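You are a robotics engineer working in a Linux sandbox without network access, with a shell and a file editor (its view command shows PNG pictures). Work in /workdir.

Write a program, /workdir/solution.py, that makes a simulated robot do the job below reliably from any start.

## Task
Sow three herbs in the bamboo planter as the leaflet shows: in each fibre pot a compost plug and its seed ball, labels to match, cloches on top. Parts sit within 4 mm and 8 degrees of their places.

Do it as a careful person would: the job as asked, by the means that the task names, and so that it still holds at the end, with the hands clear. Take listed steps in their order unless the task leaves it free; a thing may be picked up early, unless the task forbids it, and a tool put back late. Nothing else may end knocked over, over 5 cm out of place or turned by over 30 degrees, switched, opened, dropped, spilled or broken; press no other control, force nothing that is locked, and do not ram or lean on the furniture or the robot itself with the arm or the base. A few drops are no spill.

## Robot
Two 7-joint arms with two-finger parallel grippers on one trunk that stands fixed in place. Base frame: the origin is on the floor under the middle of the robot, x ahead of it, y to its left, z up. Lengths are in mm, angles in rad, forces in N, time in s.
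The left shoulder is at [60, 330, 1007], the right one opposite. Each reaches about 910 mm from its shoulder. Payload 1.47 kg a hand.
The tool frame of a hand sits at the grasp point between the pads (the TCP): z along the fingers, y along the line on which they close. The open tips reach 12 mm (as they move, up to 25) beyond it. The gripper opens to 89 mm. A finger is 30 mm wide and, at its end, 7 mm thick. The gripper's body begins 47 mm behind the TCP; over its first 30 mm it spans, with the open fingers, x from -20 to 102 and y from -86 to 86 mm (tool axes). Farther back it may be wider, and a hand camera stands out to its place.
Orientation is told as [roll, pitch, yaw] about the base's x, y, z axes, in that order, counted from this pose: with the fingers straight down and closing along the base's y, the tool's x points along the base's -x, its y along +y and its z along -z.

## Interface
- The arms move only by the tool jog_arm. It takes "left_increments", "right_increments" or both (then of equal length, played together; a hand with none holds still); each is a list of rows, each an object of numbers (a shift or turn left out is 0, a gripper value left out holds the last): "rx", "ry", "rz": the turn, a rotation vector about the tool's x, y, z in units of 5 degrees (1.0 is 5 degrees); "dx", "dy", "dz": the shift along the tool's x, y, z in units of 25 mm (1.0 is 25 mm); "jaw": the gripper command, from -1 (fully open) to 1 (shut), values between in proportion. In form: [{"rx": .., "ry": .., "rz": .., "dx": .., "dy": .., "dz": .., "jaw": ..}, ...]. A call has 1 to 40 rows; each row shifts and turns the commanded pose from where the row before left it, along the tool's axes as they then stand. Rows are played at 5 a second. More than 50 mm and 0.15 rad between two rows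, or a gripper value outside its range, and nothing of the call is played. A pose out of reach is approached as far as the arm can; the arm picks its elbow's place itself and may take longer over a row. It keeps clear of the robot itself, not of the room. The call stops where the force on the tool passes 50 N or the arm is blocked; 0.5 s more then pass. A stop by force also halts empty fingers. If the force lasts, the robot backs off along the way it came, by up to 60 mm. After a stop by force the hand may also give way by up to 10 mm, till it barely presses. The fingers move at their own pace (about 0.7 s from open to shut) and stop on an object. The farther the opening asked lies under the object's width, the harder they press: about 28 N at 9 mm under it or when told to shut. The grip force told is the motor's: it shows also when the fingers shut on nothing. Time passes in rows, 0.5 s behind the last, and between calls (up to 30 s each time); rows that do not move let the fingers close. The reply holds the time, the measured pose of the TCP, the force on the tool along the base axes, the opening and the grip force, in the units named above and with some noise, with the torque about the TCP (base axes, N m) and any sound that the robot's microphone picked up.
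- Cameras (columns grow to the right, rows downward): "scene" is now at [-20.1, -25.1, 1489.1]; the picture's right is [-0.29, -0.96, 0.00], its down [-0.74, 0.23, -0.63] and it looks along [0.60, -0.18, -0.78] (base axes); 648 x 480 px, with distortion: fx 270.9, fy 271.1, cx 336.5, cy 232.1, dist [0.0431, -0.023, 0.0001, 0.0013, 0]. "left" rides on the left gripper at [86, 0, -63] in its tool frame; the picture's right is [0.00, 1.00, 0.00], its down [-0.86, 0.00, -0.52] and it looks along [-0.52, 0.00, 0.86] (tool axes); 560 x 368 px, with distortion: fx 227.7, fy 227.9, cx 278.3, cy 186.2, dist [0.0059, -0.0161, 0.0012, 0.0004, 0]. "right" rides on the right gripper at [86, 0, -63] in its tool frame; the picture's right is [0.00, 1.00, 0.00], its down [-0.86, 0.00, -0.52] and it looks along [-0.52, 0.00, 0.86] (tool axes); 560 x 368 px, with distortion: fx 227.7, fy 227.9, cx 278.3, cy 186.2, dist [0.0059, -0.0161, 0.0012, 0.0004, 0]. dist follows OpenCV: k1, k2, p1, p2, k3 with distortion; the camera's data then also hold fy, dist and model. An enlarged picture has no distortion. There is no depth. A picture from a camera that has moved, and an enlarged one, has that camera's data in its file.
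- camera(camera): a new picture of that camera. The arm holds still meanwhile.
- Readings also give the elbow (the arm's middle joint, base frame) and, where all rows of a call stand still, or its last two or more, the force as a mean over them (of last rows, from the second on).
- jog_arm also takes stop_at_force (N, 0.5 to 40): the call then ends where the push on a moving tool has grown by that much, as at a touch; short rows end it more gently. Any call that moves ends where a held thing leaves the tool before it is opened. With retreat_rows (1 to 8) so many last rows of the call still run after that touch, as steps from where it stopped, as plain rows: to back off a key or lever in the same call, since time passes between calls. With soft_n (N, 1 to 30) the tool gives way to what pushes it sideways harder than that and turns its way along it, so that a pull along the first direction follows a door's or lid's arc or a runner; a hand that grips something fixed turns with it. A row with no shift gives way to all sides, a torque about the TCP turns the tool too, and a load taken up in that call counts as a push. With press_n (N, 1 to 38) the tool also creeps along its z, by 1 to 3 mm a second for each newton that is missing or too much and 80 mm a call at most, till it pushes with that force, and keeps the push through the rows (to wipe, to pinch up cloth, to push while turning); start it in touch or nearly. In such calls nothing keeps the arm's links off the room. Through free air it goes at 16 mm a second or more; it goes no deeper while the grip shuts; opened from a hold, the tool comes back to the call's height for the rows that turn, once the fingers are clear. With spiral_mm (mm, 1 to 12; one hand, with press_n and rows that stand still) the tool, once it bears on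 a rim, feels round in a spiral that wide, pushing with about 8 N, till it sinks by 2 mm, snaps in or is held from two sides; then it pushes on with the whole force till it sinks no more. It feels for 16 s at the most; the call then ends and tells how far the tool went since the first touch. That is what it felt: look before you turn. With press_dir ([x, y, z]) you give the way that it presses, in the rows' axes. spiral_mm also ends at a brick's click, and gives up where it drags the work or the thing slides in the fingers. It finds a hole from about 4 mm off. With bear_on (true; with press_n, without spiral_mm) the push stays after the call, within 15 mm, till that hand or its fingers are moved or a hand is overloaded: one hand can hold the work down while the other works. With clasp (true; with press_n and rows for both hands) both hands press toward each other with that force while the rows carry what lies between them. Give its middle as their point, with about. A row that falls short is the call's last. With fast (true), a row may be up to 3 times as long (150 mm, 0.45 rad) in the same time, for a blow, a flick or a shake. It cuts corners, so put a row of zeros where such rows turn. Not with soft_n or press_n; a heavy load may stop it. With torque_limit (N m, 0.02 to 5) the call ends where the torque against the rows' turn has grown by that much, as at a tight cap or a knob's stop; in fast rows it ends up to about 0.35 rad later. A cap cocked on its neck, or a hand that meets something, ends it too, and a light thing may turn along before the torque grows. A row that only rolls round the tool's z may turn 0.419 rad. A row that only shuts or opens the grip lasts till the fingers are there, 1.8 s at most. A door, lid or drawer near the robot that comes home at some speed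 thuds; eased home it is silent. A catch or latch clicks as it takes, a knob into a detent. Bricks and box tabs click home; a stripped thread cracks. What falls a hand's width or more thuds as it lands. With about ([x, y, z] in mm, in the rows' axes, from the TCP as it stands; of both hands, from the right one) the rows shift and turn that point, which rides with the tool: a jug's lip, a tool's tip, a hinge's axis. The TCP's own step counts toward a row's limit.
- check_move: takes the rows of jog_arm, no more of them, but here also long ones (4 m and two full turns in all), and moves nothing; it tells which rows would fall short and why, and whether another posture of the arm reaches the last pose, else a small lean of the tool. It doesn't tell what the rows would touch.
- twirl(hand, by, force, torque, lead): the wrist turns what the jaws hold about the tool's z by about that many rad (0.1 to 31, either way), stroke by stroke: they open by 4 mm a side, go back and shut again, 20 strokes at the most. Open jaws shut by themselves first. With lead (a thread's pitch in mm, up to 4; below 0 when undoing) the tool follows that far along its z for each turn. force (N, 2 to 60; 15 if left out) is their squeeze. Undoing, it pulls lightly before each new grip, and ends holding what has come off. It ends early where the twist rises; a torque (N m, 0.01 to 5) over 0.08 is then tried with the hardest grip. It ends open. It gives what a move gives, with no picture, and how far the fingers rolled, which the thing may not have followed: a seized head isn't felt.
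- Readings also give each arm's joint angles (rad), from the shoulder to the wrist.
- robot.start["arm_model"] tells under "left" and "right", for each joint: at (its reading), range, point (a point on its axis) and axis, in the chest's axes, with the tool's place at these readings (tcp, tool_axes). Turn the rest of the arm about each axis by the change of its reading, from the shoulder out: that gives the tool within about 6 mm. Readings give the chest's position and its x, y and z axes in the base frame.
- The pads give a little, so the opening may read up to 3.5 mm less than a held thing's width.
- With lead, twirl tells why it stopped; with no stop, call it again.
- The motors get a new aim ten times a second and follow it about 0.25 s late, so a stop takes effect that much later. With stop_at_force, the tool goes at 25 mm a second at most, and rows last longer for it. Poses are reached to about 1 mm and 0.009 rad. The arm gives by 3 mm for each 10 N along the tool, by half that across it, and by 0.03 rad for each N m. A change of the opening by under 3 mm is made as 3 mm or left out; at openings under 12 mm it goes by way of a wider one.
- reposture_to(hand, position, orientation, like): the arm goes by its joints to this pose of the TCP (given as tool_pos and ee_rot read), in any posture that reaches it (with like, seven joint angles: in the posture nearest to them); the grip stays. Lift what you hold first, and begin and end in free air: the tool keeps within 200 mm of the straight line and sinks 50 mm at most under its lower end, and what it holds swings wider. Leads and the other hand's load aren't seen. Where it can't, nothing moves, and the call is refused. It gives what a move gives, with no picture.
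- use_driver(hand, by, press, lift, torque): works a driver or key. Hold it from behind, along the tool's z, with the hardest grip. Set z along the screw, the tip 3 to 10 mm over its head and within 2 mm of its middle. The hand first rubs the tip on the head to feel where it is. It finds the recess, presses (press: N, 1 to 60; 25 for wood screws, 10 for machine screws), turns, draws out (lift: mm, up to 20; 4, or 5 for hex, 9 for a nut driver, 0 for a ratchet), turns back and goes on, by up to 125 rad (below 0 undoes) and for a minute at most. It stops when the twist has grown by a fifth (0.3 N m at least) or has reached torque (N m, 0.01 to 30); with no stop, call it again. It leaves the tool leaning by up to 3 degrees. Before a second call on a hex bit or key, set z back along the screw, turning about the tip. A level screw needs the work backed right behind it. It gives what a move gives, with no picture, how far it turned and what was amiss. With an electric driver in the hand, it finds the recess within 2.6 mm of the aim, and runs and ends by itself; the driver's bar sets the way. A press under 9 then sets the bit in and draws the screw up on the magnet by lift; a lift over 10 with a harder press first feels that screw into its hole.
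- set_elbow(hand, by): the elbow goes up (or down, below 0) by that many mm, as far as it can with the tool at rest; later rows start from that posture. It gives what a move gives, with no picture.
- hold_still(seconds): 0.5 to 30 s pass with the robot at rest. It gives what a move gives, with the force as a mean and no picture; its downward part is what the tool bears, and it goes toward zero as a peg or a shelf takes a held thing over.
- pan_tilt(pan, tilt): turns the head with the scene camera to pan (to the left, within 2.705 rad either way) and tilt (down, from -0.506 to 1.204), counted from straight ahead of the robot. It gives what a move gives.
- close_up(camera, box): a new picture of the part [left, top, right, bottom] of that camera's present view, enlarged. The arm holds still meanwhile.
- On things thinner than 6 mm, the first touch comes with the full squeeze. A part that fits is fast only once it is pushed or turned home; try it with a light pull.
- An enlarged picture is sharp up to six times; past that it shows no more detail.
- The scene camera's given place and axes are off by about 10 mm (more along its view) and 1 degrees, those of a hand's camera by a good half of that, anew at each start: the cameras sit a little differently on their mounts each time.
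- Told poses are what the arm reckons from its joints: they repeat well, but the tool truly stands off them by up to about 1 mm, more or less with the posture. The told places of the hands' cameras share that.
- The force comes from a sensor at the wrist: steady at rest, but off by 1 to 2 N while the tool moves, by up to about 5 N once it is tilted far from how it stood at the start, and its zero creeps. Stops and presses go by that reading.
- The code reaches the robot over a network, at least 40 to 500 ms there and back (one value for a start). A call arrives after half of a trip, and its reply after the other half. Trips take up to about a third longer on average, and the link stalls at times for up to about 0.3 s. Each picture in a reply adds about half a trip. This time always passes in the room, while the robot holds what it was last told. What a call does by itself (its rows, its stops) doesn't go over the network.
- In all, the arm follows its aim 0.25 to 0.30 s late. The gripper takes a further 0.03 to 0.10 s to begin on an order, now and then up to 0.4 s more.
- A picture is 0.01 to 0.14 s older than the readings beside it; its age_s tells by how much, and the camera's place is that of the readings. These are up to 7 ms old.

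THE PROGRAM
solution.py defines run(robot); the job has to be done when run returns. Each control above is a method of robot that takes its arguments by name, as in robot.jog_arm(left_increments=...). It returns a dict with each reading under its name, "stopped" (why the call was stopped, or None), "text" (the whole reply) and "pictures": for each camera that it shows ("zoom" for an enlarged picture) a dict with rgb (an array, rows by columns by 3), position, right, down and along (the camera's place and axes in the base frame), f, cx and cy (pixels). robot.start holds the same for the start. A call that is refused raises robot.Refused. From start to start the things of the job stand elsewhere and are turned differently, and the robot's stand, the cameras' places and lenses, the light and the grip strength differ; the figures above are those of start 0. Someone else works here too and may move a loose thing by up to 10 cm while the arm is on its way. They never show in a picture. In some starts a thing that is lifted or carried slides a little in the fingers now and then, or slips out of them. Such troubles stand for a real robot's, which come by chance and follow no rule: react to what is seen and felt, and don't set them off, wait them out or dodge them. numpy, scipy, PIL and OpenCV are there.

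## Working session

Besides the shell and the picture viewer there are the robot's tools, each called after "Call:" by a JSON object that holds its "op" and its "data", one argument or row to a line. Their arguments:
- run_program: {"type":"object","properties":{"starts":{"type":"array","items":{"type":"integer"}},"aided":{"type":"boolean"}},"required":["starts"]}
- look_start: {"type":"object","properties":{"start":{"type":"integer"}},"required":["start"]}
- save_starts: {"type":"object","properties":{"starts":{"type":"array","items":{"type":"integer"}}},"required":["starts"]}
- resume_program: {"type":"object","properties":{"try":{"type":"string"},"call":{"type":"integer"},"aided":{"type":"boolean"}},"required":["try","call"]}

Start 0 reads:
time: 0.0
left_tool_pos: [462.6, 5.6, 1006.5]
left_ee_rot: [0.0, 0.0, 0.0]
left_force: [0.0, 0.0, 0.0]
left_torque: [0.0, 0.0, 0.0]
left_grip_width: 88.8
left_grip_force: 0.1
left_joint angles: [0.438, 0.141, 0.258, 1.761, -0.038, 1.244, -2.436]
left_elbow: [137.2, 279.1, 1290.0]
right_tool_pos: [428.4, -505.2, 1018.0]
right_ee_rot: [0.0, 0.002, 0.002]
right_force: [0.0, 0.0, 0.0]
right_torque: [0.0, 0.0, 0.0]
right_grip_width: 88.8
right_grip_force: 0.0
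right_joint angles: [-1.349, -0.349, 0.792, 2.133, 0.257, 1.271, 2.475]
right_elbow: [82.0, -257.9, 1294.8]
chest position: [-0.0, -0.1, 1007.0]
chest axes: [[1.0, 0.0002, 0.0], [-0.0002, 1.0, 0.0], [0.0, 0.0, 1.0]]
head pan, tilt: [-0.297, 0.888]
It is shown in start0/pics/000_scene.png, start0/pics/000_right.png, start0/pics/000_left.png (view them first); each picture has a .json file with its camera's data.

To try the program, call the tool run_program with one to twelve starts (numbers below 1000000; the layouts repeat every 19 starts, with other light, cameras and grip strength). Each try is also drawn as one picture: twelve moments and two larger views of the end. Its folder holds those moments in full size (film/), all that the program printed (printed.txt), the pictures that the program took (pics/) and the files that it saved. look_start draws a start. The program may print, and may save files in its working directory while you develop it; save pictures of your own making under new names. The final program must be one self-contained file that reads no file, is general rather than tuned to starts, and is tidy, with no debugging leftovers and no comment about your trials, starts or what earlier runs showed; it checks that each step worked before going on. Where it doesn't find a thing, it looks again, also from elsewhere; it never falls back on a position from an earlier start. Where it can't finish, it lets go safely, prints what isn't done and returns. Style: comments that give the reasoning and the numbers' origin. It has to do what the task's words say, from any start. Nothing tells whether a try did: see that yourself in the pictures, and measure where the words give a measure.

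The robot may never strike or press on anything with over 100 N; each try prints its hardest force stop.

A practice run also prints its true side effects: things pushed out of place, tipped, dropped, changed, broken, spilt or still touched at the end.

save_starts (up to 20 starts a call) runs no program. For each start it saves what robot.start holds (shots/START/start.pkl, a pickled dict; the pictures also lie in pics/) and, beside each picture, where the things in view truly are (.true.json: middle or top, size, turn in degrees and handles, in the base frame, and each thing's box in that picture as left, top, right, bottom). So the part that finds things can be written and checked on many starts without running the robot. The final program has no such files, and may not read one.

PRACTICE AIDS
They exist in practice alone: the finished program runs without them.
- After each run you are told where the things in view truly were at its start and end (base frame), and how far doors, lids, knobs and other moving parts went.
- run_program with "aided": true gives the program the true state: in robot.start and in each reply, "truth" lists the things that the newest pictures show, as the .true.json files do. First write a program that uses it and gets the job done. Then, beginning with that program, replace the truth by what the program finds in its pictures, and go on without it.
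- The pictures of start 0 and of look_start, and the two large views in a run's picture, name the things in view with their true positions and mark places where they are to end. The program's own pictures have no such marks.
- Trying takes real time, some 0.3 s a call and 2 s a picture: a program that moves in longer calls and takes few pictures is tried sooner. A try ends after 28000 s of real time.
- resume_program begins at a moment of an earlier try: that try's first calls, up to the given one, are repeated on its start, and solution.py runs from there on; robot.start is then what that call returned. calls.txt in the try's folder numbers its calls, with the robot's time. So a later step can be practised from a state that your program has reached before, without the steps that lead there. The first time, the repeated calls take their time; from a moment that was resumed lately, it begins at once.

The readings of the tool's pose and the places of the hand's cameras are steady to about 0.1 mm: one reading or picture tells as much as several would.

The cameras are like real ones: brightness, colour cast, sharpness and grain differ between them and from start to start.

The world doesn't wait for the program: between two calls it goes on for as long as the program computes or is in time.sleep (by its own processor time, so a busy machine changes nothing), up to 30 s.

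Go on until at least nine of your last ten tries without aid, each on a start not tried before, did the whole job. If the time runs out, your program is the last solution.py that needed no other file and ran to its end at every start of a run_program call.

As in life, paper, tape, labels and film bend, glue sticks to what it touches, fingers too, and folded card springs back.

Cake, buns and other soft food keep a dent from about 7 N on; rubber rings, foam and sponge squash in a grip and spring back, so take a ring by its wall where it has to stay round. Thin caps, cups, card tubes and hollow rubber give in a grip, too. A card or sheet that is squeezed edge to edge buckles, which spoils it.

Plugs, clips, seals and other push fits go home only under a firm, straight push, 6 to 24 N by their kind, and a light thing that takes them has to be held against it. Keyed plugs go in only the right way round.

```bash
cd /workdir; ls -laR . | head -60; cat start0/pics/*.json; nproc; free -g; python3 -V
```

```text
.:
total 16
drwxr-xr-x  4 agent agent 4096 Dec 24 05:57 .
drwxr-xr-x 22 root  root  4096 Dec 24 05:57 ..
drwxr-xr-x  2 agent agent 4096 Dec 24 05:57 pics
drwxr-xr-x  3 agent agent 4096 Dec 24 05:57 start0

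./pics:
total 8
drwxr-xr-x 2 agent agent 4096 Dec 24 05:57 .
drwxr-xr-x 4 agent agent 4096 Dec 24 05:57 ..

./start0:
total 12
drwxr-xr-x 3 agent agent 4096 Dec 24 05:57 .
drwxr-xr-x 4 agent agent 4096 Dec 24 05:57 ..
drwxr-xr-x 2 agent agent 4096 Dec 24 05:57 pics

./start0/pics:
total 1168
drwxr-xr-x 2 agent agent   4096 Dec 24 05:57 .
drwxr-xr-x 3 agent agent   4096 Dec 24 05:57 ..
-rw-r--r-- 1 agent agent    270 Jan  1  1970 000_left.json
-rw-r--r-- 1 agent agent 331915 Jan  1  1970 000_left.png
-rw-r--r-- 1 agent agent    273 Jan  1  1970 000_right.json
-rw-r--r-- 1 agent agent 362974 Jan  1  1970 000_right.png
-rw-r--r-- 1 agent agent    274 Jan  1  1970 000_scene.json
-rw-r--r-- 1 agent agent 472459 Jan  1  1970 000_scene.png
{"position": [376.2, 5.3, 1069.7], "right": [0.0015, 1.0, -0.001], "down": [0.8559, -0.0008, 0.5171], "along": [0.5171, -0.0016, -0.8559], "f": 227.7, "cx": 278.3, "cy": 186.2, "fy": 227.9, "dist": [0.0059, -0.0161, 0.0012, 0.0004, 0], "model": "radial", "age_s": 0.033}{"position": [342.9, -505.3, 1080.6], "right": [0.0001, 1.0, -0.0007], "down": [0.8562, 0.0003, 0.5166], "along": [0.5166, -0.0007, -0.8562], "f": 227.7, "cx": 278.3, "cy": 186.2, "fy": 227.9, "dist": [0.0059, -0.0161, 0.0012, 0.0004, 0], "model": "radial", "age_s": 0.021}{"position": [-20.1, -25.1, 1489.1], "right": [-0.2923, -0.9563, 0.0], "down": [-0.7424, 0.2269, -0.6303], "along": [0.6028, -0.1843, -0.7763], "f": 270.9, "cx": 336.5, "cy": 232.1, "fy": 271.1, "dist": [0.0431, -0.023, 0.0001, 0.0013, 0], "model": "radial", "age_s": 0.042}2
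               total        used        free      shared  buff/cache   available
Mem:               3           0           3           0           0           3
Swap:              0           0           0
Python 3.13.15
```

View /workdir/start0/pics/000_scene.png

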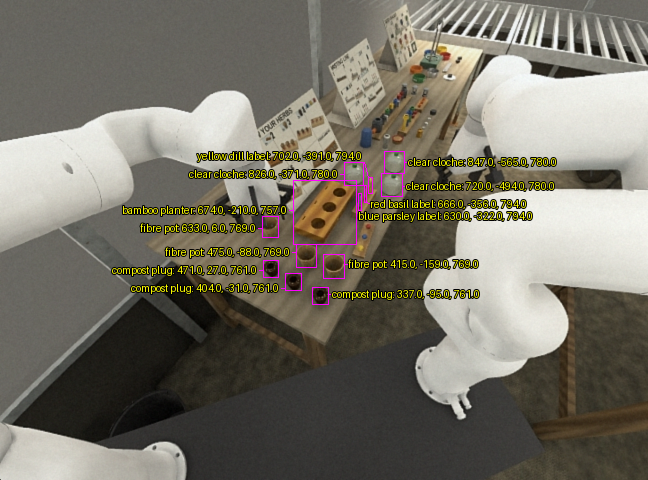

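View /workdir/start0/pics/000_right.png

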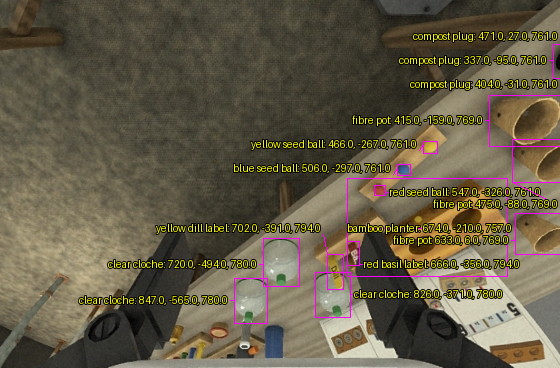

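View /workdir/start0/pics/000_left.png

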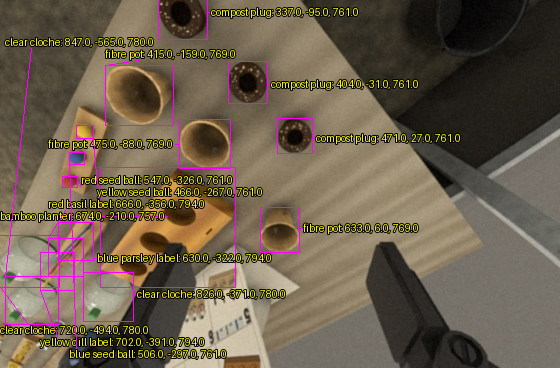

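Call:
{"op": "save_starts", "data": {
  "starts": [0,1,2,3,4,5,6,7,8,9,10,11,12,13,14,15,16,17,18]
}}

```text
shots/0: start.pkl, pics/000_scene.true.json, pics/000_right.true.json, pics/000_left.true.json
shots/1: start.pkl, pics/000_scene.true.json, pics/000_right.true.json, pics/000_left.true.json
shots/2: start.pkl, pics/000_scene.true.json, pics/000_right.true.json, pics/000_left.true.json
shots/3: start.pkl, pics/000_scene.true.json, pics/000_right.true.json, pics/000_left.true.json
shots/4: start.pkl, pics/000_scene.true.json, pics/000_right.true.json, pics/000_left.true.json
shots/5: start.pkl, pics/000_scene.true.json, pics/000_right.true.json, pics/000_left.true.json
shots/6: start.pkl, pics/000_scene.true.json, pics/000_right.true.json, pics/000_left.true.json
shots/7: start.pkl, pics/000_scene.true.json, pics/000_right.true.json, pics/000_left.true.json
shots/8: start.pkl, pics/000_scene.true.json, pics/000_right.true.json, pics/000_left.true.json
shots/9: start.pkl, pics/000_scene.true.json, pics/000_right.true.json, pics/000_left.true.json
shots/10: start.pkl, pics/000_scene.true.json, pics/000_right.true.json, pics/000_left.true.json
shots/11: start.pkl, pics/000_scene.true.json, pics/000_right.true.json, pics/000_left.true.json
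shots/12: start.pkl, pics/000_scene.true.json, pics/000_right.true.json, pics/000_left.true.json
shots/13: start.pkl, pics/000_scene.true.json, pics/000_right.true.json, pics/000_left.true.json
shots/14: start.pkl, pics/000_scene.true.json, pics/000_right.true.json, pics/000_left.true.json
shots/15: start.pkl, pics/000_scene.true.json, pics/000_right.true.json, pics/000_left.true.json
shots/16: start.pkl, pics/000_scene.true.json, pics/000_right.true.json, pics/000_left.true.json
shots/17: start.pkl, pics/000_scene.true.json, pics/000_right.true.json, pics/000_left.true.json
shots/18: start.pkl, pics/000_scene.true.json, pics/000_right.true.json, pics/000_left.true.json
```

Call:
{"op": "look_start", "data": {
  "start": 1
}}

```text
time: 0.0
left_tool_pos: [388.8, 39.8, 1096.2]
left_ee_rot: [0.002, 0.002, 0.0]
left_force: [0.0, 0.0, 0.0]
left_torque: [0.0, 0.0, 0.0]
left_grip_width: 88.9
left_grip_force: 0.0
left_joint angles: [0.627, -0.131, 0.089, 1.812, 0.012, 1.461, -2.428]
left_elbow: [68.2, 318.1, 1304.0]
right_tool_pos: [422.6, -354.2, 1065.5]
right_ee_rot: [0.0, 0.0, 0.001]
right_force: [0.0, 0.0, 0.0]
right_torque: [0.0, 0.0, 0.0]
right_grip_width: 88.9
right_grip_force: 0.1
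right_joint angles: [1.297, -0.843, -0.901, 2.094, -0.628, 1.641, -2.594]
right_elbow: [45.9, -531.0, 1225.9]
chest position: [0.0, -0.1, 1007.1]
chest axes: [[1.0, 0.0002, 0.0], [-0.0002, 1.0, 0.0], [0.0, 0.0, 1.0]]
head pan, tilt: [-0.209, 0.913]
pictures: runs/002_start1/pics/000_scene.png, runs/002_start1/pics/000_right.png, runs/002_start1/pics/000_left.png
```

```bash
cd /workdir; ls shots/0 shots/0/pics; cat shots/0/pics/000_scene.true.json; echo; python3 -c "
import pickle
d=pickle.load(open('shots/0/start.pkl','rb'))
for k,v in d.items():
    if k=='pictures':
        for c,p in v.items(): print(c,{a:(b if a!='rgb' else b.shape) for a,b in p.items()})
    else: print(k,repr(v))
"; pip list 2>/dev/null
```

```text
shots/0:
pics
start.pkl

shots/0/pics:
000_left.json
000_left.png
000_left.true.json
000_right.json
000_right.png
000_right.true.json
000_scene.json
000_scene.png
000_scene.true.json
{"time_s": 0.0, "things": [{"name": "bamboo planter", "centre": [674.0, -210.0, 757.0], "size": [276.0, 116.0, 34.0], "yaw": -43.0, "tilt": 0, "foot_top_z": [740.0, 774.0], "box": [293, 180, 356, 244]}, {"name": "fibre pot", "centre": [415.0, -159.0, 769.0], "size": [62.0, 62.0, 58.0], "yaw": -40.0, "tilt": 0, "foot_top_z": [740.0, 798.0], "box": [323, 254, 344, 278]}, {"name": "compost plug", "centre": [337.0, -95.0, 761.0], "size": [45.0, 45.0, 43.0], "yaw": -16.0, "tilt": 0, "foot_top_z": [740.0, 783.0], "box": [312, 287, 328, 304]}, {"name": "red seed ball", "centre": [547.0, -326.0, 761.0], "size": [18.0, 18.0, 18.0], "yaw": -36.0, "tilt": 0, "foot_top_z": [752.0, 770.0]}, {"name": "red basil label", "centre": [666.0, -356.0, 794.0], "size": [16.0, 2.0, 93.0], "yaw": -44.0, "tilt": 2, "foot_top_z": [748.0, 841.0], "box": [364, 185, 366, 202]}, {"name": "clear cloche",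 "centre": [720.0, -494.0, 780.0], "size": [77.0, 77.0, 80.0], "yaw": -43.0, "tilt": 0, "foot_top_z": [740.0, 820.0], "box": [381, 173, 402, 196]}, {"name": "fibre pot", "centre": [475.0, -88.0, 769.0], "size": [62.0, 62.0, 58.0], "yaw": -46.0, "tilt": 0, "foot_top_z": [740.0, 798.0], "box": [296, 244, 316, 267]}, {"name": "compost plug", "centre": [404.0, -31.0, 761.0], "size": [45.0, 45.0, 43.0], "yaw": -44.0, "tilt": 0, "foot_top_z": [740.0, 783.0], "box": [285, 273, 301, 290]}, {"name": "yellow seed ball", "centre": [466.0, -267.0, 761.0], "size": [18.0, 18.0, 18.0], "yaw": -36.0, "tilt": 0, "foot_top_z": [752.0, 770.0]}, {"name": "yellow dill label", "centre": [702.0, -391.0, 794.0], "size": [16.0, 2.0, 93.0], "yaw": -44.0, "tilt": 2, "foot_top_z": [748.0, 841.0], "box": [368, 177, 372, 193]}, {"name": "clear cloche", "centre": [826.0, -371.0, 780.0], "size": [77.0, 77.0, 80.0], "yaw": -29.0, "tilt": 0, "foot_top_z": [740.0, 820.0], "box": [344, 162, 363, 185]}, {"name": "fibre pot", "centre": [633.0, 6.0, 769.0], "size": [62.0, 62.0, 58.0], "yaw": -67.0, "tilt": 0, "foot_top_z": [740.0, 798.0], "box": [262, 216, 278, 237]}, {"name": "compost plug", "centre": [471.0, 27.0, 761.0], "size": [45.0, 45.0, 43.0], "yaw": -17.0, "tilt": 0, "foot_top_z": [740.0, 783.0], "box": [263, 260, 278, 277]}, {"name": "blue seed ball", "centre": [506.0, -297.0, 761.0], "size": [18.0, 18.0, 18.0], "yaw": -36.0, "tilt": 0, "foot_top_z": [752.0, 770.0]}, {"name": "blue parsley label", "centre": [630.0, -322.0, 794.0], "size": [16.0, 2.0, 93.0], "yaw": -44.0, "tilt": 2, "foot_top_z": [748.0, 841.0], "box": [358, 193, 361, 210]}, {"name": "clear cloche", "centre": [847.0, -565.0, 780.0], "size": [77.0, 77.0, 80.0], "yaw": -40.0, "tilt": 0, "foot_top_z": [740.0, 820.0], "box": [384, 151, 404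, 173]}]}
stopped None
text 'time: 0.0\nleft_tool_pos: [462.6, 5.6, 1006.5]\nleft_ee_rot: [0.0, 0.0, 0.0]\nleft_force: [0.0, 0.0, 0.0]\nleft_torque: [0.0, 0.0, 0.0]\nleft_grip_width: 88.8\nleft_grip_force: 0.1\nleft_joint angles: [0.438, 0.141, 0.258, 1.761, -0.038, 1.244, -2.436]\nleft_elbow: [137.2, 279.1, 1290.0]\nright_tool_pos: [428.4, -505.2, 1018.0]\nright_ee_rot: [0.0, 0.002, 0.002]\nright_force: [0.0, 0.0, 0.0]\nright_torque: [0.0, 0.0, 0.0]\nright_grip_width: 88.8\nright_grip_force: 0.0\nright_joint angles: [-1.349, -0.349, 0.792, 2.133, 0.257, 1.271, 2.475]\nright_elbow: [82.0, -257.9, 1294.8]\nchest position: [-0.0, -0.1, 1007.0]\nchest axes: [[1.0, 0.0002, 0.0], [-0.0002, 1.0, 0.0], [0.0, 0.0, 1.0]]\nhead pan, tilt: [-0.297, 0.888]'
time 0.0
left_tool_pos [462.6, 5.6, 1006.5]
left_ee_rot [0.0, 0.0, 0.0]
left_force [0.0, 0.0, 0.0]
left_torque [0.0, 0.0, 0.0]
left_grip_width 88.8
left_grip_force 0.1
left_joint angles [0.438, 0.141, 0.258, 1.761, -0.038, 1.244, -2.436]
left_elbow [137.2, 279.1, 1290.0]
right_tool_pos [428.4, -505.2, 1018.0]
right_ee_rot [0.0, 0.002, 0.002]
right_force [0.0, 0.0, 0.0]
right_torque [0.0, 0.0, 0.0]
right_grip_width 88.8
right_grip_force 0.0
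right_joint angles [-1.349, -0.349, 0.792, 2.133, 0.257, 1.271, 2.475]
right_elbow [82.0, -257.9, 1294.8]
chest position [-0.0, -0.1, 1007.0]
chest axes [[1.0, 0.0002, 0.0], [-0.0002, 1.0, 0.0], [0.0, 0.0, 1.0]]
head pan, tilt [-0.297, 0.888]
scene {'position': array([ -20.1,  -25.1, 1489.1]), 'right': array([-0.2923, -0.9563,  0.    ]), 'down': array([-0.7424,  0.2269, -0.6303]), 'along': array([ 0.6028, -0.1843, -0.7763]), 'f': 270.9, 'cx': 336.5, 'cy': 232.1, 'fy': 271.1, 'dist': array([ 0.0431, -0.023 ,  0.0001,  0.0013,  0.    ]), 'model': 'radial', 'age_s': 0.042, 'rgb': (480, 648, 3)}
right {'position': array([ 342.9, -505.3, 1080.6]), 'right': array([ 1.e-04,  1.e+00, -7.e-04]), 'down': array([8.562e-01, 3.000e-04, 5.166e-01]), 'along': array([ 5.166e-01, -7.000e-04, -8.562e-01]), 'f': 227.7, 'cx': 278.3, 'cy': 186.2, 'fy': 227.9, 'dist': array([ 0.0059, -0.0161,  0.0012,  0.0004,  0.    ]), 'model': 'radial', 'age_s': 0.021, 'rgb': (368, 560, 3)}
left {'position': array([ 376.2,    5.3, 1069.7]), 'right': array([ 0.0015,  1.    , -0.001 ]), 'down': array([ 8.559e-01, -8.000e-04,  5.171e-01]), 'along': array([ 0.5171, -0.0016, -0.8559]), 'f': 227.7, 'cx': 278.3, 'cy': 186.2, 'fy': 227.9, 'dist': array([ 0.0059, -0.0161,  0.0012,  0.0004,  0.    ]), 'model': 'radial', 'age_s': 0.033, 'rgb': (368, 560, 3)}
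arm_model {'left': {'at': [0.43755, 0.1412, 0.25848, 1.76139, -0.03752, 1.2439, -2.43613], 'range': [[-3.05433, 3.05433], [-2.02458, 2.05949], [-3.05433, 3.05433], [-0.05236, 3.15905], [-3.05433, 3.05433], [-1.65806, 3.10669], [-3.05433, 3.05433]], 'point': [[60.0, 330.0, 0.0], [60.0, 330.0, 0.0], [97.3, 312.5, 290.1], [137.2, 279.1, 282.9], [404.9, 54.8, 246.3], [404.9, 54.8, 246.3], [462.8, 5.5, 149.3]], 'axis': [[0.0, 0.0, -1.0], [0.4237, 0.9058, 0.0], [-0.1274, 0.0596, -0.9901], [0.6388, 0.7686, -0.036], [-0.7209, 0.6142, 0.321], [0.6484, 0.7613, -0.0004], [0.0002, 0.0003, 1.0]], 'slides': [False, False, False, False, False, False, False], 'tcp': [462.7, 5.5, -0.5], 'tool_axes': [[-1.0, 0.0001, 0.0002], [0.0001, 1.0, -0.0003], [-0.0002, -0.0003, -1.0]]}, 'right': {'at': [-1.34879, -0.34872, 0.79168, 2.13192, 0.25656, 1.2699, 2.47453], 'range': [[-3.05433, 3.05433], [-2.02458, 2.05949], [-3.05433, 3.05433], [-0.05236, 3.15905], [-3.05433, 3.05433], [-1.65806, 3.10669], [-3.05433, 3.05433]], 'point': [[60.0, -330.0, 0.0], [60.0, -330.0, 0.0], [38.0, -232.3, 275.4], [82.0, -257.9, 288.0], [368.9, -458.3, 257.8], [368.9, -458.3, 257.8], [428.5, -505.3, 160.8]], 'axis': [[0.0, 0.0, 1.0], [0.9755, 0.2201, 0.0], [-0.0752, 0.3333, 0.9398], [0.5382, 0.807, -0.2431], [0.7507, -0.5901, -0.2969], [0.6178, 0.7864, -0.0008], [-0.001, -0.0003, -1.0]], 'slides': [False, False, False, False, False, False, False], 'tcp': [428.4, -505.3, 11.0], 'tool_axes': [[-1.0, -0.0011, 0.001], [-0.0011, 1.0, -0.0003], [-0.001, -0.0003, -1.0]]}}
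```

View /workdir/runs/002_start1/pics/000_scene.png

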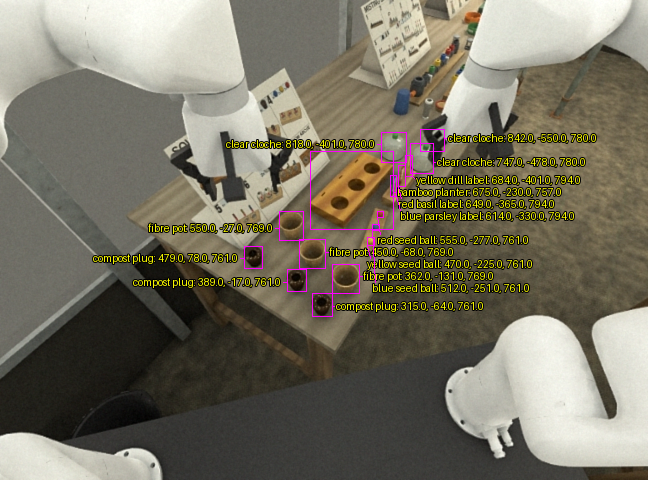

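```bash
cd /workdir; cat > lay.py <<'E'
import json,pickle,glob,numpy as np
def truth(s):
    out={}
    for c in ['scene','left','right']:
        for t in json.load(open(f'shots/{s}/pics/000_{c}.true.json'))['things']:
            out[(t['name'],tuple(t['centre']))]=t
    return list(out.values())
if __name__=='__main__':
  for s in range(19):
    T=truth(s); d=pickle.load(open(f'shots/{s}/start.pkl','rb'))
    p=[t for t in T if 'planter' in t['name']][0]
    a=np.radians(p['yaw']); R=np.array([[np.cos(a),np.sin(a)],[-np.sin(a),np.cos(a)]])
    print(s,'planter',p['centre'],p['yaw'],p['size'],'L',d['left_tool_pos'],'R',d['right_tool_pos'],d['head pan, tilt'],d['chest position'], 'f',d['pictures']['scene']['f'],d['pictures']['left']['f'],d['pictures']['scene']['rgb'].shape)
    for k in ['pot','plug','ball','label','cloche']:
        print('    ',k,[(t['name'].split()[0] if k in('ball','label') else '',tuple(int(x) for x in t['centre'][:2]),int(t['yaw'])) for t in T if k in t['name']])
E
python3 lay.py
```

```text
0 planter [674.0, -210.0, 757.0] -43.0 [276.0, 116.0, 34.0] L [462.6, 5.6, 1006.5] R [428.4, -505.2, 1018.0] [-0.297, 0.888] [-0.0, -0.1, 1007.0] f 270.9 227.7 (480, 648, 3)
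     pot [('', (415, -159), -40), ('', (475, -88), -46), ('', (633, 6), -67)]
     plug [('', (337, -95), -16), ('', (404, -31), -44), ('', (471, 27), -17)]
     ball [('red', (547, -326), -36), ('yellow', (466, -267), -36), ('blue', (506, -297), -36)]
     label [('red', (666, -356), -44), ('yellow', (702, -391), -44), ('blue', (630, -322), -44)]
     cloche [('', (720, -494), -43), ('', (826, -371), -29), ('', (847, -565), -40)]
1 planter [675.0, -230.0, 757.0] -47.0 [276.0, 116.0, 34.0] L [388.8, 39.8, 1096.2] R [422.6, -354.2, 1065.5] [-0.209, 0.913] [0.0, -0.1, 1007.1] f 337.6 227.7 (480, 648, 3)
     pot [('', (362, -131), -35), ('', (450, -68), -31), ('', (550, -27), -31)]
     plug [('', (315, -64), -23), ('', (389, -17), -42), ('', (479, 78), -43)]
     ball [('red', (555, -277), -31), ('yellow', (470, -225), -31), ('blue', (512, -251), -31)]
     label [('red', (649, -365), -45), ('yellow', (684, -401), -45), ('blue', (614, -330), -45)]
     cloche [('', (747, -478), -50), ('', (818, -401), -51), ('', (842, -550), -50)]
2 planter [650.0, -238.0, 757.0] -51.0 [276.0, 116.0, 34.0] L [461.5, -25.9, 1066.9] R [358.8, -422.9, 1096.5] [-0.232, 0.908] [-0.0, 0.1, 1007.0] f 269.9 227.7 (480, 648, 3)
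     pot [('', (393, -155), -65), ('', (475, -97), -37), ('', (542, -25), -34)]
     plug [('', (311, -63), -13), ('', (407, -55), -38), ('', (487, 55), -9)]
     ball [('red', (531, -322), -44), ('yellow', (459, -253), -44), ('blue', (495, -288), -44)]
     label [('red', (626, -399), -52), ('yellow', (657, -438), -52), ('blue', (595, -360), -52)]
     cloche [('', (736, -513), -48), ('', (848, -357), -48), ('', (867, -540), -28)]
3 planter [659.0, -210.0, 757.0] -38.0 [276.0, 116.0, 34.0] L [555.7, 17.0, 995.3] R [444.2, -461.8, 1022.6] [-0.274, 0.885] [-0.0, 0.0, 1006.9] f 285.2 227.7 (480, 648, 3)
     pot [('', (410, -175), -47), ('', (481, -95), -35), ('', (565, 23), -71)]
     plug [('', (315, -103), -37), ('', (379, -71), -55), ('', (448, 67), -58)]
     ball [('red', (547, -287), -28), ('yellow', (459, -239), -28), ('blue', (503, -263), -28)]
     label [('red', (650, -374), -42), ('yellow', (687, -407), -42), ('blue', (613, -340), -42)]
     cloche [('', (742, -470), -43), ('', (803, -366), -19), ('', (895, -510), -22)]
4 planter [662.0, -196.0, 757.0] -45.0 [276.0, 116.0, 34.0] L [462.4, 12.2, 1080.3] R [420.6, -366.7, 1091.4] [-0.232, 0.904] [0.0, -0.1, 1007.0] f 308.8 227.7 (480, 648, 3)
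     pot [('', (392, -155), -44), ('', (452, -85), -40), ('', (558, 35), -52)]
     plug [('', (321, -102), -60), ('', (369, -44), -66), ('', (464, 52), -30)]
     ball [('red', (542, -341), -47), ('yellow', (474, -267), -47), ('blue', (508, -304), -47)]
     label [('red', (646, -406), -64), ('yellow', (668, -451), -64), ('blue', (624, -361), -64)]
     cloche [('', (766, -523), -59), ('', (822, -352), -57), ('', (855, -473), -42)]
5 planter [661.0, -236.0, 757.0] -56.0 [276.0, 116.0, 34.0] L [462.9, -14.3, 1038.1] R [364.9, -332.5, 993.2] [-0.204, 0.923] [0.1, -0.0, 1006.9] f 271.4 227.7 (480, 648, 3)
     pot [('', (401, -163), -74), ('', (492, -119), -37), ('', (604, 12), -55)]
     plug [('', (332, -100), -69), ('', (376, -37), -45), ('', (519, 75), -23)]
     ball [('red', (523, -323), -45), ('yellow', (452, -252), -45), ('blue', (487, -287), -45)]
     label [('red', (626, -393), -48), ('yellow', (659, -430), -48), ('blue', (592, -356), -48)]
     cloche [('', (746, -492), -47), ('', (855, -355), -39), ('', (837, -564), -51)]
6 planter [642.0, -233.0, 757.0] -33.0 [276.0, 116.0, 34.0] L [462.8, 2.3, 1016.1] R [416.9, -438.4, 1035.5] [-0.337, 0.899] [0.1, -0.1, 1007.1] f 337.3 227.7 (480, 648, 3)
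     pot [('', (408, -159), -52), ('', (469, -92), -43), ('', (526, -19), -56)]
     plug [('', (311, -74), -54), ('', (375, -39), -60), ('', (444, 28), -14)]
     ball [('red', (523, -292), -43), ('yellow', (450, -224), -43), ('blue', (486, -258), -43)]
     label [('red', (611, -388), -47), ('yellow', (644, -425), -47), ('blue', (577, -351), -47)]
     cloche [('', (761, -519), -35), ('', (900, -318), -34), ('', (893, -490), -41)]
7 planter [644.0, -226.0, 757.0] -54.0 [276.0, 116.0, 34.0] L [390.2, 32.6, 1094.9] R [436.1, -469.4, 1003.1] [-0.188, 0.895] [-0.1, -0.1, 1006.9] f 280.6 227.7 (480, 648, 3)
     pot [('', (411, -162), -41), ('', (481, -109), -42), ('', (604, 24), -69)]
     plug [('', (332, -113), -20), ('', (381, -53), -30), ('', (452, 44), -31)]
     ball [('red', (539, -293), -43), ('yellow', (466, -225), -43), ('blue', (503, -259), -43)]
     label [('red', (605, -399), -46), ('yellow', (640, -434), -46), ('blue', (570, -363), -46)]
     cloche [('', (742, -472), -35), ('', (827, -337), -58), ('', (863, -513), -23)]
8 planter [659.0, -216.0, 757.0] -43.0 [276.0, 116.0, 34.0] L [390.5, 28.6, 1066.6] R [384.2, -381.9, 1067.2] [-0.159, 0.915] [-0.1, -0.1, 1007.0] f 328.5 227.7 (480, 648, 3)
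     pot [('', (388, -172), -46), ('', (492, -104), -38), ('', (539, -25), -60)]
     plug [('', (347, -93), -31), ('', (401, -52), -40), ('', (466, 55), -60)]
     ball [('red', (552, -273), -42), ('yellow', (478, -207), -42), ('blue', (515, -240), -42)]
     label [('red', (654, -378), -42), ('yellow', (691, -411), -42), ('blue', (617, -344), -42)]
     cloche [('', (751, -473), -46), ('', (883, -345), -69), ('', (849, -520), -31)]
9 planter [664.0, -217.0, 757.0] -67.0 [276.0, 116.0, 34.0] L [462.7, -12.2, 1034.3] R [423.8, -480.0, 1037.7] [-0.216, 0.915] [-0.1, -0.1, 1006.9] f 341.8 227.7 (480, 648, 3)
     pot [('', (385, -145), -38), ('', (498, -103), -45), ('', (605, 23), -51)]
     plug [('', (327, -76), -36), ('', (382, -27), -54), ('', (432, 36), -54)]
     ball [('red', (525, -286), -47), ('yellow', (457, -213), -47), ('blue', (491, -249), -47)]
     label [('red', (604, -395), -45), ('yellow', (639, -430), -45), ('blue', (569, -359), -45)]
     cloche [('', (733, -472), -45), ('', (829, -396), -47), ('', (817, -536), -37)]
10 planter [670.0, -227.0, 757.0] -50.0 [276.0, 116.0, 34.0] L [517.2, -0.2, 996.6] R [361.8, -287.8, 1081.2] [-0.248, 0.899] [-0.1, 0.1, 1007.0] f 280.0 227.7 (480, 648, 3)
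     pot [('', (415, -174), -55), ('', (489, -102), -54), ('', (556, -9), -28)]
     plug [('', (300, -90), -59), ('', (372, -40), -29), ('', (461, 73), -20)]
     ball [('red', (547, -307), -44), ('yellow', (475, -237), -44), ('blue', (511, -272), -44)]
     label [('red', (637, -409), -53), ('yellow', (667, -449), -53), ('blue', (607, -369), -53)]
     cloche [('', (759, -525), -56), ('', (848, -341), -53), ('', (872, -472), -40)]
11 planter [650.0, -212.0, 757.0] -49.0 [276.0, 116.0, 34.0] L [461.3, 22.3, 1084.1] R [459.4, -472.2, 1082.9] [-0.187, 0.876] [-0.0, 0.2, 1007.1] f 319.1 227.7 (480, 648, 3)
     pot [('', (417, -152), -44), ('', (482, -105), -45), ('', (543, -30), -50)]
     plug [('', (360, 12), -50), ('', (384, -65), -51), ('', (451, 71), -30)]
     ball [('red', (550, -283), -49), ('yellow', (484, -207), -49), ('blue', (517, -245), -49)]
     label [('red', (614, -384), -45), ('yellow', (649, -419), -45), ('blue', (578, -349), -45)]
     cloche [('', (742, -451), -40), ('', (833, -375), -32), ('', (887, -526), -57)]
12 planter [644.0, -249.0, 757.0] -41.0 [276.0, 116.0, 34.0] L [462.7, 12.5, 1054.9] R [449.8, -440.8, 1033.8] [-0.258, 0.918] [0.0, 0.0, 1007.0] f 270.5 227.7 (480, 648, 3)
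     pot [('', (400, -137), -49), ('', (482, -105), -45), ('', (621, -14), -32)]
     plug [('', (295, -88), -31), ('', (360, -45), -33), ('', (457, 19), -32)]
     ball [('red', (525, -323), -48), ('yellow', (459, -248), -48), ('blue', (492, -285), -48)]
     label [('red', (632, -412), -34), ('yellow', (674, -440), -34), ('blue', (590, -385), -34)]
     cloche [('', (739, -503), -41), ('', (831, -384), -44), ('', (836, -546), -49)]
13 planter [691.0, -211.0, 757.0] -46.0 [276.0, 116.0, 34.0] L [462.4, 9.2, 1034.7] R [457.5, -448.6, 1050.6] [-0.122, 0.904] [-0.0, 0.1, 1007.2] f 296.8 227.7 (480, 648, 3)
     pot [('', (396, -176), -44), ('', (476, -104), -55), ('', (539, -27), -69)]
     plug [('', (342, -106), -73), ('', (392, -47), -49), ('', (415, 36), -33)]
     ball [('red', (553, -280), -45), ('yellow', (482, -210), -45), ('blue', (518, -245), -45)]
     label [('red', (653, -349), -29), ('yellow', (697, -373), -29), ('blue', (609, -325), -29)]
     cloche [('', (734, -481), -36), ('', (813, -389), -62), ('', (908, -480), -59)]
14 planter [674.0, -219.0, 757.0] -29.0 [276.0, 116.0, 34.0] L [461.0, 39.5, 1010.6] R [470.2, -432.8, 1030.9] [-0.164, 0.92] [0.0, 0.1, 1007.0] f 324.1 227.7 (480, 648, 3)
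     pot [('', (417, -172), -26), ('', (475, -86), -42), ('', (580, -15), -23)]
     plug [('', (321, -36), -45), ('', (398, -57), -59), ('', (440, 43), -62)]
     ball [('red', (542, -309), -39), ('yellow', (464, -246), -39), ('blue', (503, -278), -39)]
     label [('red', (651, -395), -42), ('yellow', (688, -428), -42), ('blue', (614, -361), -42)]
     cloche [('', (748, -528), -47), ('', (876, -348), -37), ('', (889, -485), -30)]
15 planter [666.0, -225.0, 757.0] -50.0 [276.0, 116.0, 34.0] L [462.1, -23.2, 1075.0] R [411.1, -466.9, 1053.1] [-0.105, 0.913] [0.0, 0.0, 1007.0] f 321.2 227.7 (480, 648, 3)
     pot [('', (402, -151), -19), ('', (485, -105), -43), ('', (536, -9), -54)]
     plug [('', (323, -93), -37), ('', (398, -39), -51), ('', (504, 77), -22)]
     ball [('red', (532, -315), -42), ('yellow', (458, -249), -42), ('blue', (495, -282), -42)]
     label [('red', (647, -368), -47), ('yellow', (681, -405), -47), ('blue', (613, -332), -47)]
     cloche [('', (760, -516), -30), ('', (847, -342), -54), ('', (908, -457), -56)]
16 planter [649.0, -228.0, 757.0] -57.0 [276.0, 116.0, 34.0] L [461.8, -30.5, 1007.3] R [455.0, -437.9, 1044.0] [-0.225, 0.895] [0.1, 0.0, 1007.1] f 328.0 227.7 (480, 648, 3)
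     pot [('', (388, -159), -48), ('', (482, -105), -45), ('', (522, -14), -43)]
     plug [('', (335, -97), -51), ('', (418, -71), -45), ('', (479, 56), -32)]
     ball [('red', (543, -303), -38), ('yellow', (464, -241), -38), ('blue', (504, -272), -38)]
     label [('red', (638, -406), -43), ('yellow', (674, -440), -43), ('blue', (601, -373), -43)]
     cloche [('', (756, -507), -54), ('', (792, -381), -57), ('', (857, -557), -29)]
17 planter [684.0, -216.0, 757.0] -50.0 [276.0, 116.0, 34.0] L [462.3, 15.4, 1041.8] R [441.2, -352.4, 1046.2] [-0.133, 0.913] [0.1, -0.1, 1007.0] f 299.2 227.7 (480, 648, 3)
     pot [('', (366, -121), -41), ('', (489, -99), -39), ('', (567, -45), -44)]
     plug [('', (329, -39), -54), ('', (413, -60), -52), ('', (482, 53), -43)]
     ball [('red', (548, -289), -46), ('yellow', (479, -217), -46), ('blue', (514, -253), -46)]
     label [('red', (668, -376), -42), ('yellow', (706, -409), -42), ('blue', (631, -342), -42)]
     cloche [('', (751, -529), -42), ('', (864, -355), -53), ('', (907, -473), -57)]
18 planter [655.0, -230.0, 757.0] -34.0 [276.0, 116.0, 34.0] L [462.9, -5.7, 1092.5] R [467.1, -404.3, 1085.2] [-0.243, 0.878] [0.1, -0.0, 1006.9] f 327.7 227.7 (480, 648, 3)
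     pot [('', (402, -157), -45), ('', (473, -89), -42), ('', (540, -29), -44)]
     plug [('', (338, -109), -60), ('', (401, -37), -63), ('', (478, 28), -72)]
     ball [('red', (523, -291), -40), ('yellow', (447, -227), -40), ('blue', (485, -259), -40)]
     label [('red', (640, -403), -42), ('yellow', (676, -436), -42), ('blue', (603, -369), -42)]
     cloche [('', (756, -521), -54), ('', (842, -346), -36), ('', (914, -462), -21)]
```

```bash
cd /workdir; python3 -c "
from PIL import Image
import pickle
W=Image.new('RGB',(648*3,480*3))
for i,s in enumerate(range(9)):
    d=pickle.load(open(f'shots/{s}/start.pkl','rb'))
    W.paste(Image.fromarray(d['pictures']['scene']['rgb']),(648*(i%3),480*(i//3)))
W.save('m0.png')
import cv2,scipy,numpy;print(cv2.__version__,scipy.__version__,numpy.__version__)
"; which gcc g++; python3 -c "import mujoco" ; python3 -c "import matplotlib"
```

```text
4.12.0 1.16.1 2.3.5which: no gcc in (/usr/local/sbin:/usr/local/bin:/usr/sbin:/usr/bin:/sbin:/bin)
which: no g++ in (/usr/local/sbin:/usr/local/bin:/usr/sbin:/usr/bin:/sbin:/bin)
Traceback (most recent call last):
  File "<string>", line 1, in <module>
    import matplotlib
ModuleNotFoundError: No module named 'matplotlib'
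```

View /workdir/m0.png

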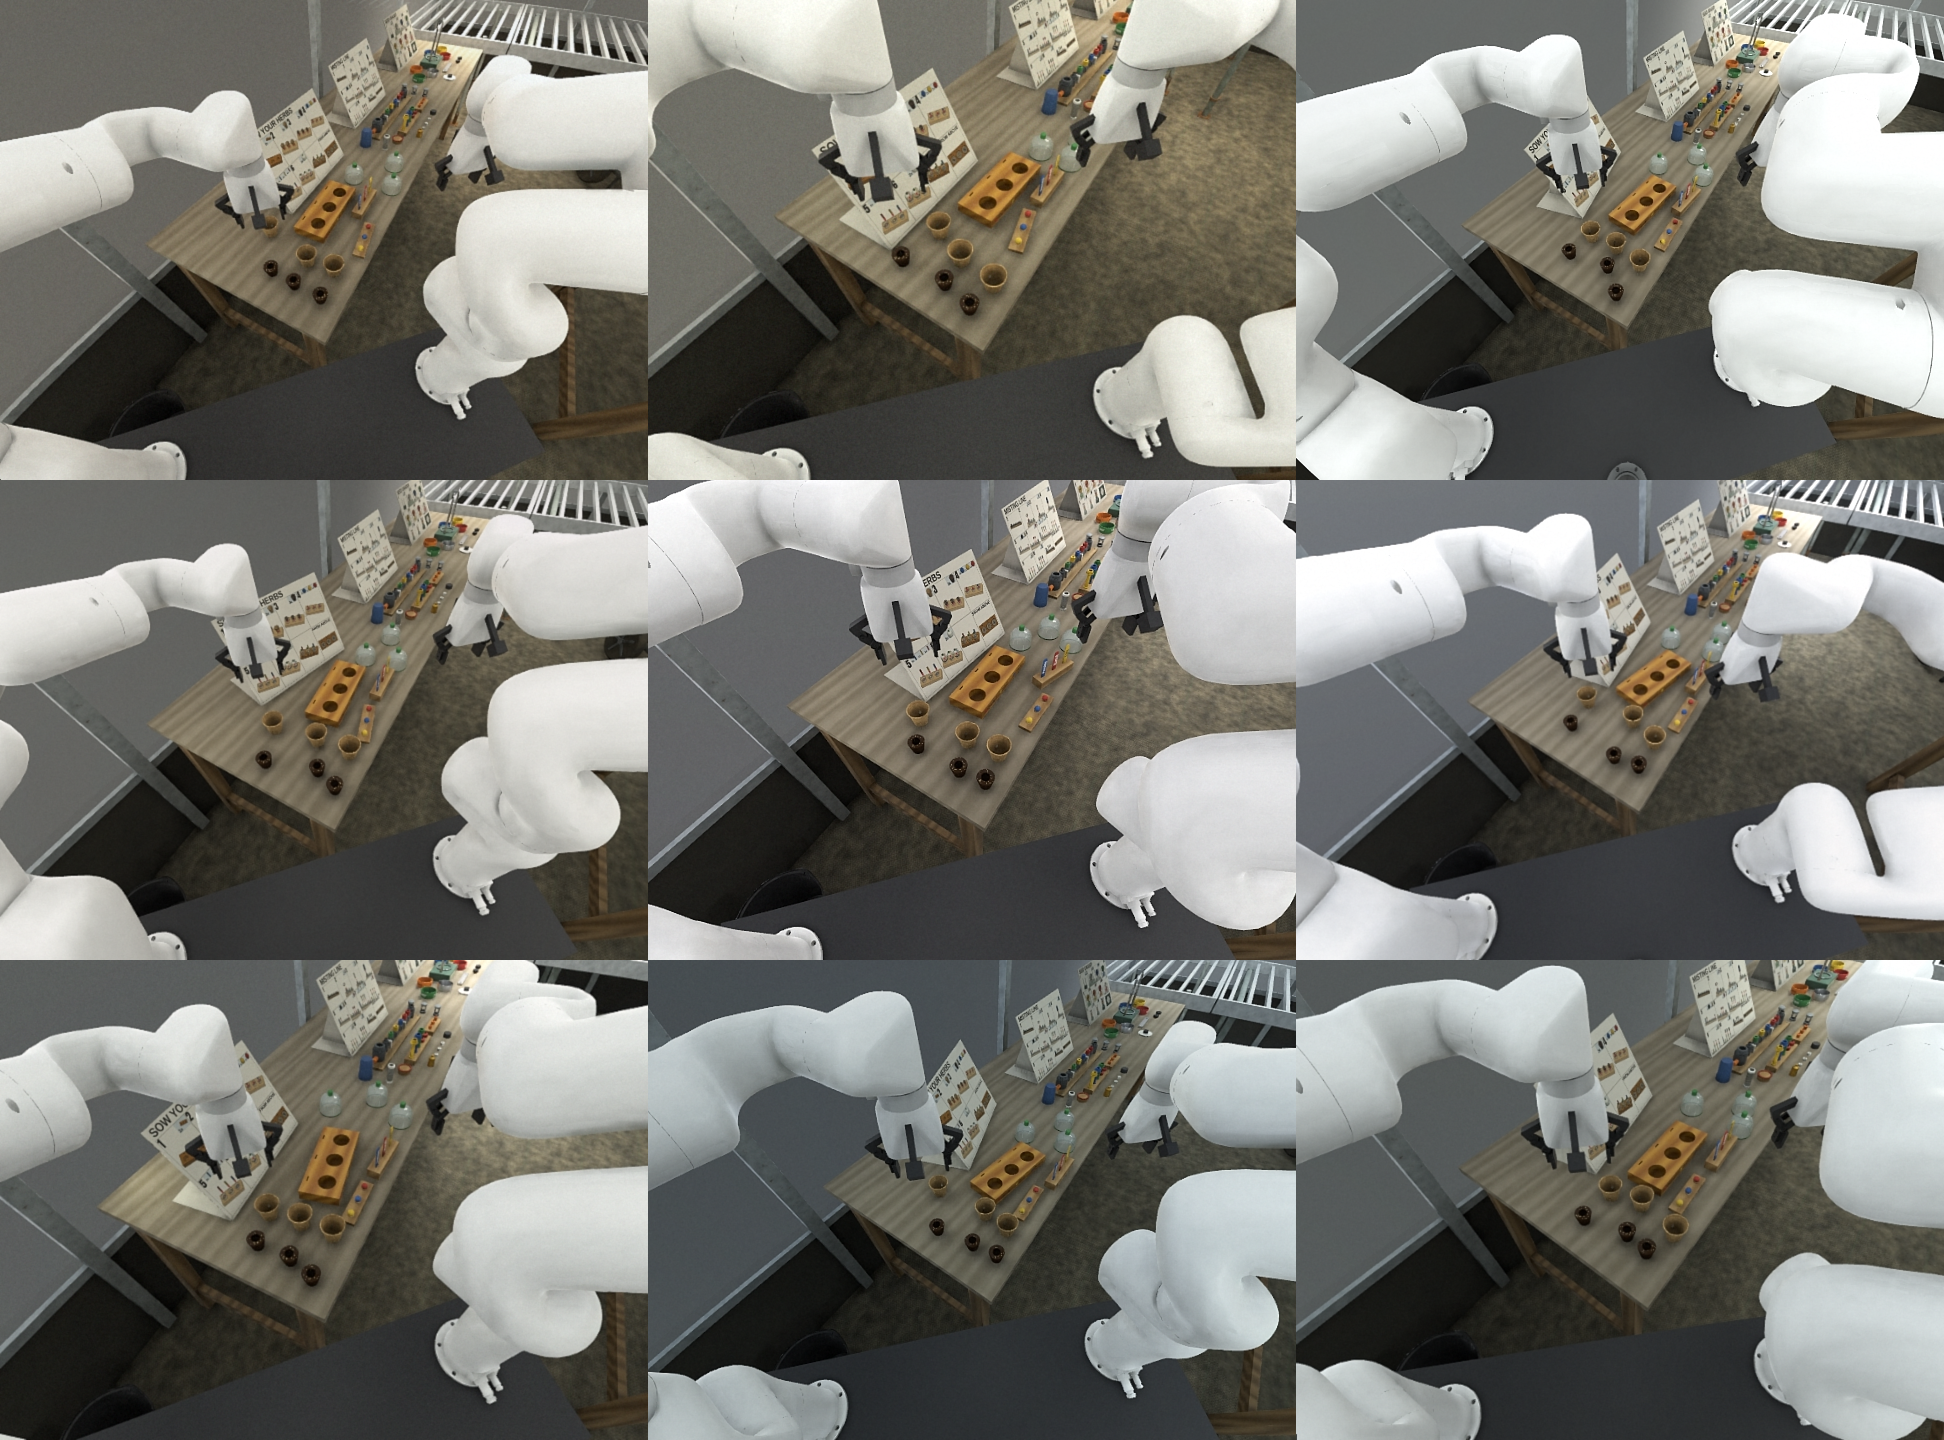

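```bash
cd /workdir; cat > base.py <<'E'
import numpy as np, cv2, pickle
from scipy.spatial.transform import Rotation as Rot
R0=np.diag([-1.,1.,-1.])
def rot_of(rpy): return Rot.from_euler('xyz',rpy).as_matrix()@R0
def down(yaw_deg,pitch_deg=0,roll_deg=0): return rot_of(np.radians([roll_deg,pitch_deg,yaw_deg]))
class B:
    def __init__(s,robot):
        s.r=robot; s.last=dict(robot.start); s.n=0; s.jaw={'left':-1,'right':-1}
    def upd(s,rep):
        s.last.update(rep); return rep
    def pose(s,h): return np.array(s.last[h+'_tool_pos'],float),rot_of(s.last[h+'_ee_rot'])
    def rows(s,p0,Ra,p1,Rb,step=40,turn=0.13,jaw=None):
        rv=Rot.from_matrix(Ra.T@Rb).as_rotvec()
        n=max(1,int(np.ceil(max(np.linalg.norm(p1-p0)/step,np.linalg.norm(rv)/turn))))
        out=[];R=Ra
        for i in range(n):
            d=R.T@(p1-p0)/n/25; w=np.degrees(rv/n)/5
            row=dict(dx=d[0],dy=d[1],dz=d[2],rx=w[0],ry=w[1],rz=w[2])
            if jaw is not None: row['jaw']=jaw
            out.append({k:float(v) for k,v in row.items()}); R=R@Rot.from_rotvec(rv/n).as_matrix()
        return out
    def move(s,h,p,R=None,step=40,jaw=None,**kw):
        p0,Ra=s.pose(h); R=Ra if R is None else R
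        rows=s.rows(p0,Ra,np.array(p,float),R,step,jaw=jaw)
        for i in range(0,len(rows),40):
            rep=s.upd(s.r.jog_arm(**{h+'_increments':rows[i:i+40]},**kw))
        p1,R1=s.pose(h)
        print('move',h,np.round(p,1),'err',np.round(p1-p,1),np.round(np.degrees(Rot.from_matrix(R1@R.T).as_rotvec()),2),rep['stopped'],'t',rep['time'],'F',rep[h+'_force'],'w',rep[h+'_grip_width'],rep[h+'_grip_force'],'q',rep[h+'_joint angles'],list(rep.get('pictures',{})))
        return rep
    def save(s,name,rep):
        pickle.dump(rep,open(name+'.pkl','wb'))
        for c,p in rep['pictures'].items(): cv2.imwrite(f'{name}_{c}.png',p['rgb'][...,::-1])
def project(pic,P):
    d=np.asarray(P,float)-pic['position']; x=d@pic['right']/(d@pic['along']); y=d@pic['down']/(d@pic['along'])
    if 'dist' in pic:
        k1,k2,p1,p2,k3=pic['dist']; r2=x*x+y*y; k=1+k1*r2+k2*r2*r2+k3*r2**3
        x,y=x*k+2*p1*x*y+p2*(r2+2*x*x),y*k+p1*(r2+2*y*y)+2*p2*x*y
    return np.stack([pic['f']*x+pic['cx'],pic.get('fy',pic['f'])*y+pic['cy']],-1)
E
cat base.py > solution.py; cat >> solution.py <<'E'
def run(robot):
    b=B(robot)
    T=robot.start['truth']; print(T)
    rep=b.move('left',[400,330,1100]); print(rep['text'])
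    rep=b.move('right',[400,-560,1100]); 
    rep=robot.camera(camera='scene'); b.save('scene',rep); print(rep['text'])
    pic=rep['pictures']['scene']
    def zoom(cam,pic,P,w,name):
        u,v=project(pic,P); h=w*0.74
        rep=robot.close_up(camera=cam,box=[int(u-w/2),int(v-h/2),int(u+w/2),int(v+h/2)]); b.save(name,rep); print(rep['text'],{k:v for k,v in rep['pictures']['zoom'].items() if k!='rgb'},rep['pictures']['zoom']['rgb'].shape)
    zoom('scene',pic,[780,-90,860],170,'leaf')
    zoom('scene',pic,[674,-260,760],108,'planter')
    zoom('scene',pic,[430,-60,760],108,'pots')
    zoom('scene',pic,[780,-450,780],108,'cloches')
    # hand camera at leaflet
    b.move('right',[520,-330,1030],down(45,-25))
    rep=robot.camera(camera='right'); b.save('r1',rep); pic=rep['pictures']['right']
    rep=robot.close_up(camera='right',box=[140,20,420,204]); b.save('r1z',rep)
    b.move('right',[640,-240,960],down(45,-45))
    rep=robot.camera(camera='right'); b.save('r2',rep)
    for i,bx in enumerate([[100,0,300,132],[260,0,460,132],[100,100,300,232],[260,100,460,232]]):
        b.save(f'r2z{i}',robot.close_up(camera='right',box=bx))
    b.move('right',[650,-230,900],down(45,0))
    rep=robot.camera(camera='right'); b.save('r3',rep)
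    b.move('right',[560,-320,930],down(45,0))
    rep=robot.camera(camera='right'); b.save('r4',rep)
E
```

```text
(no output)
```

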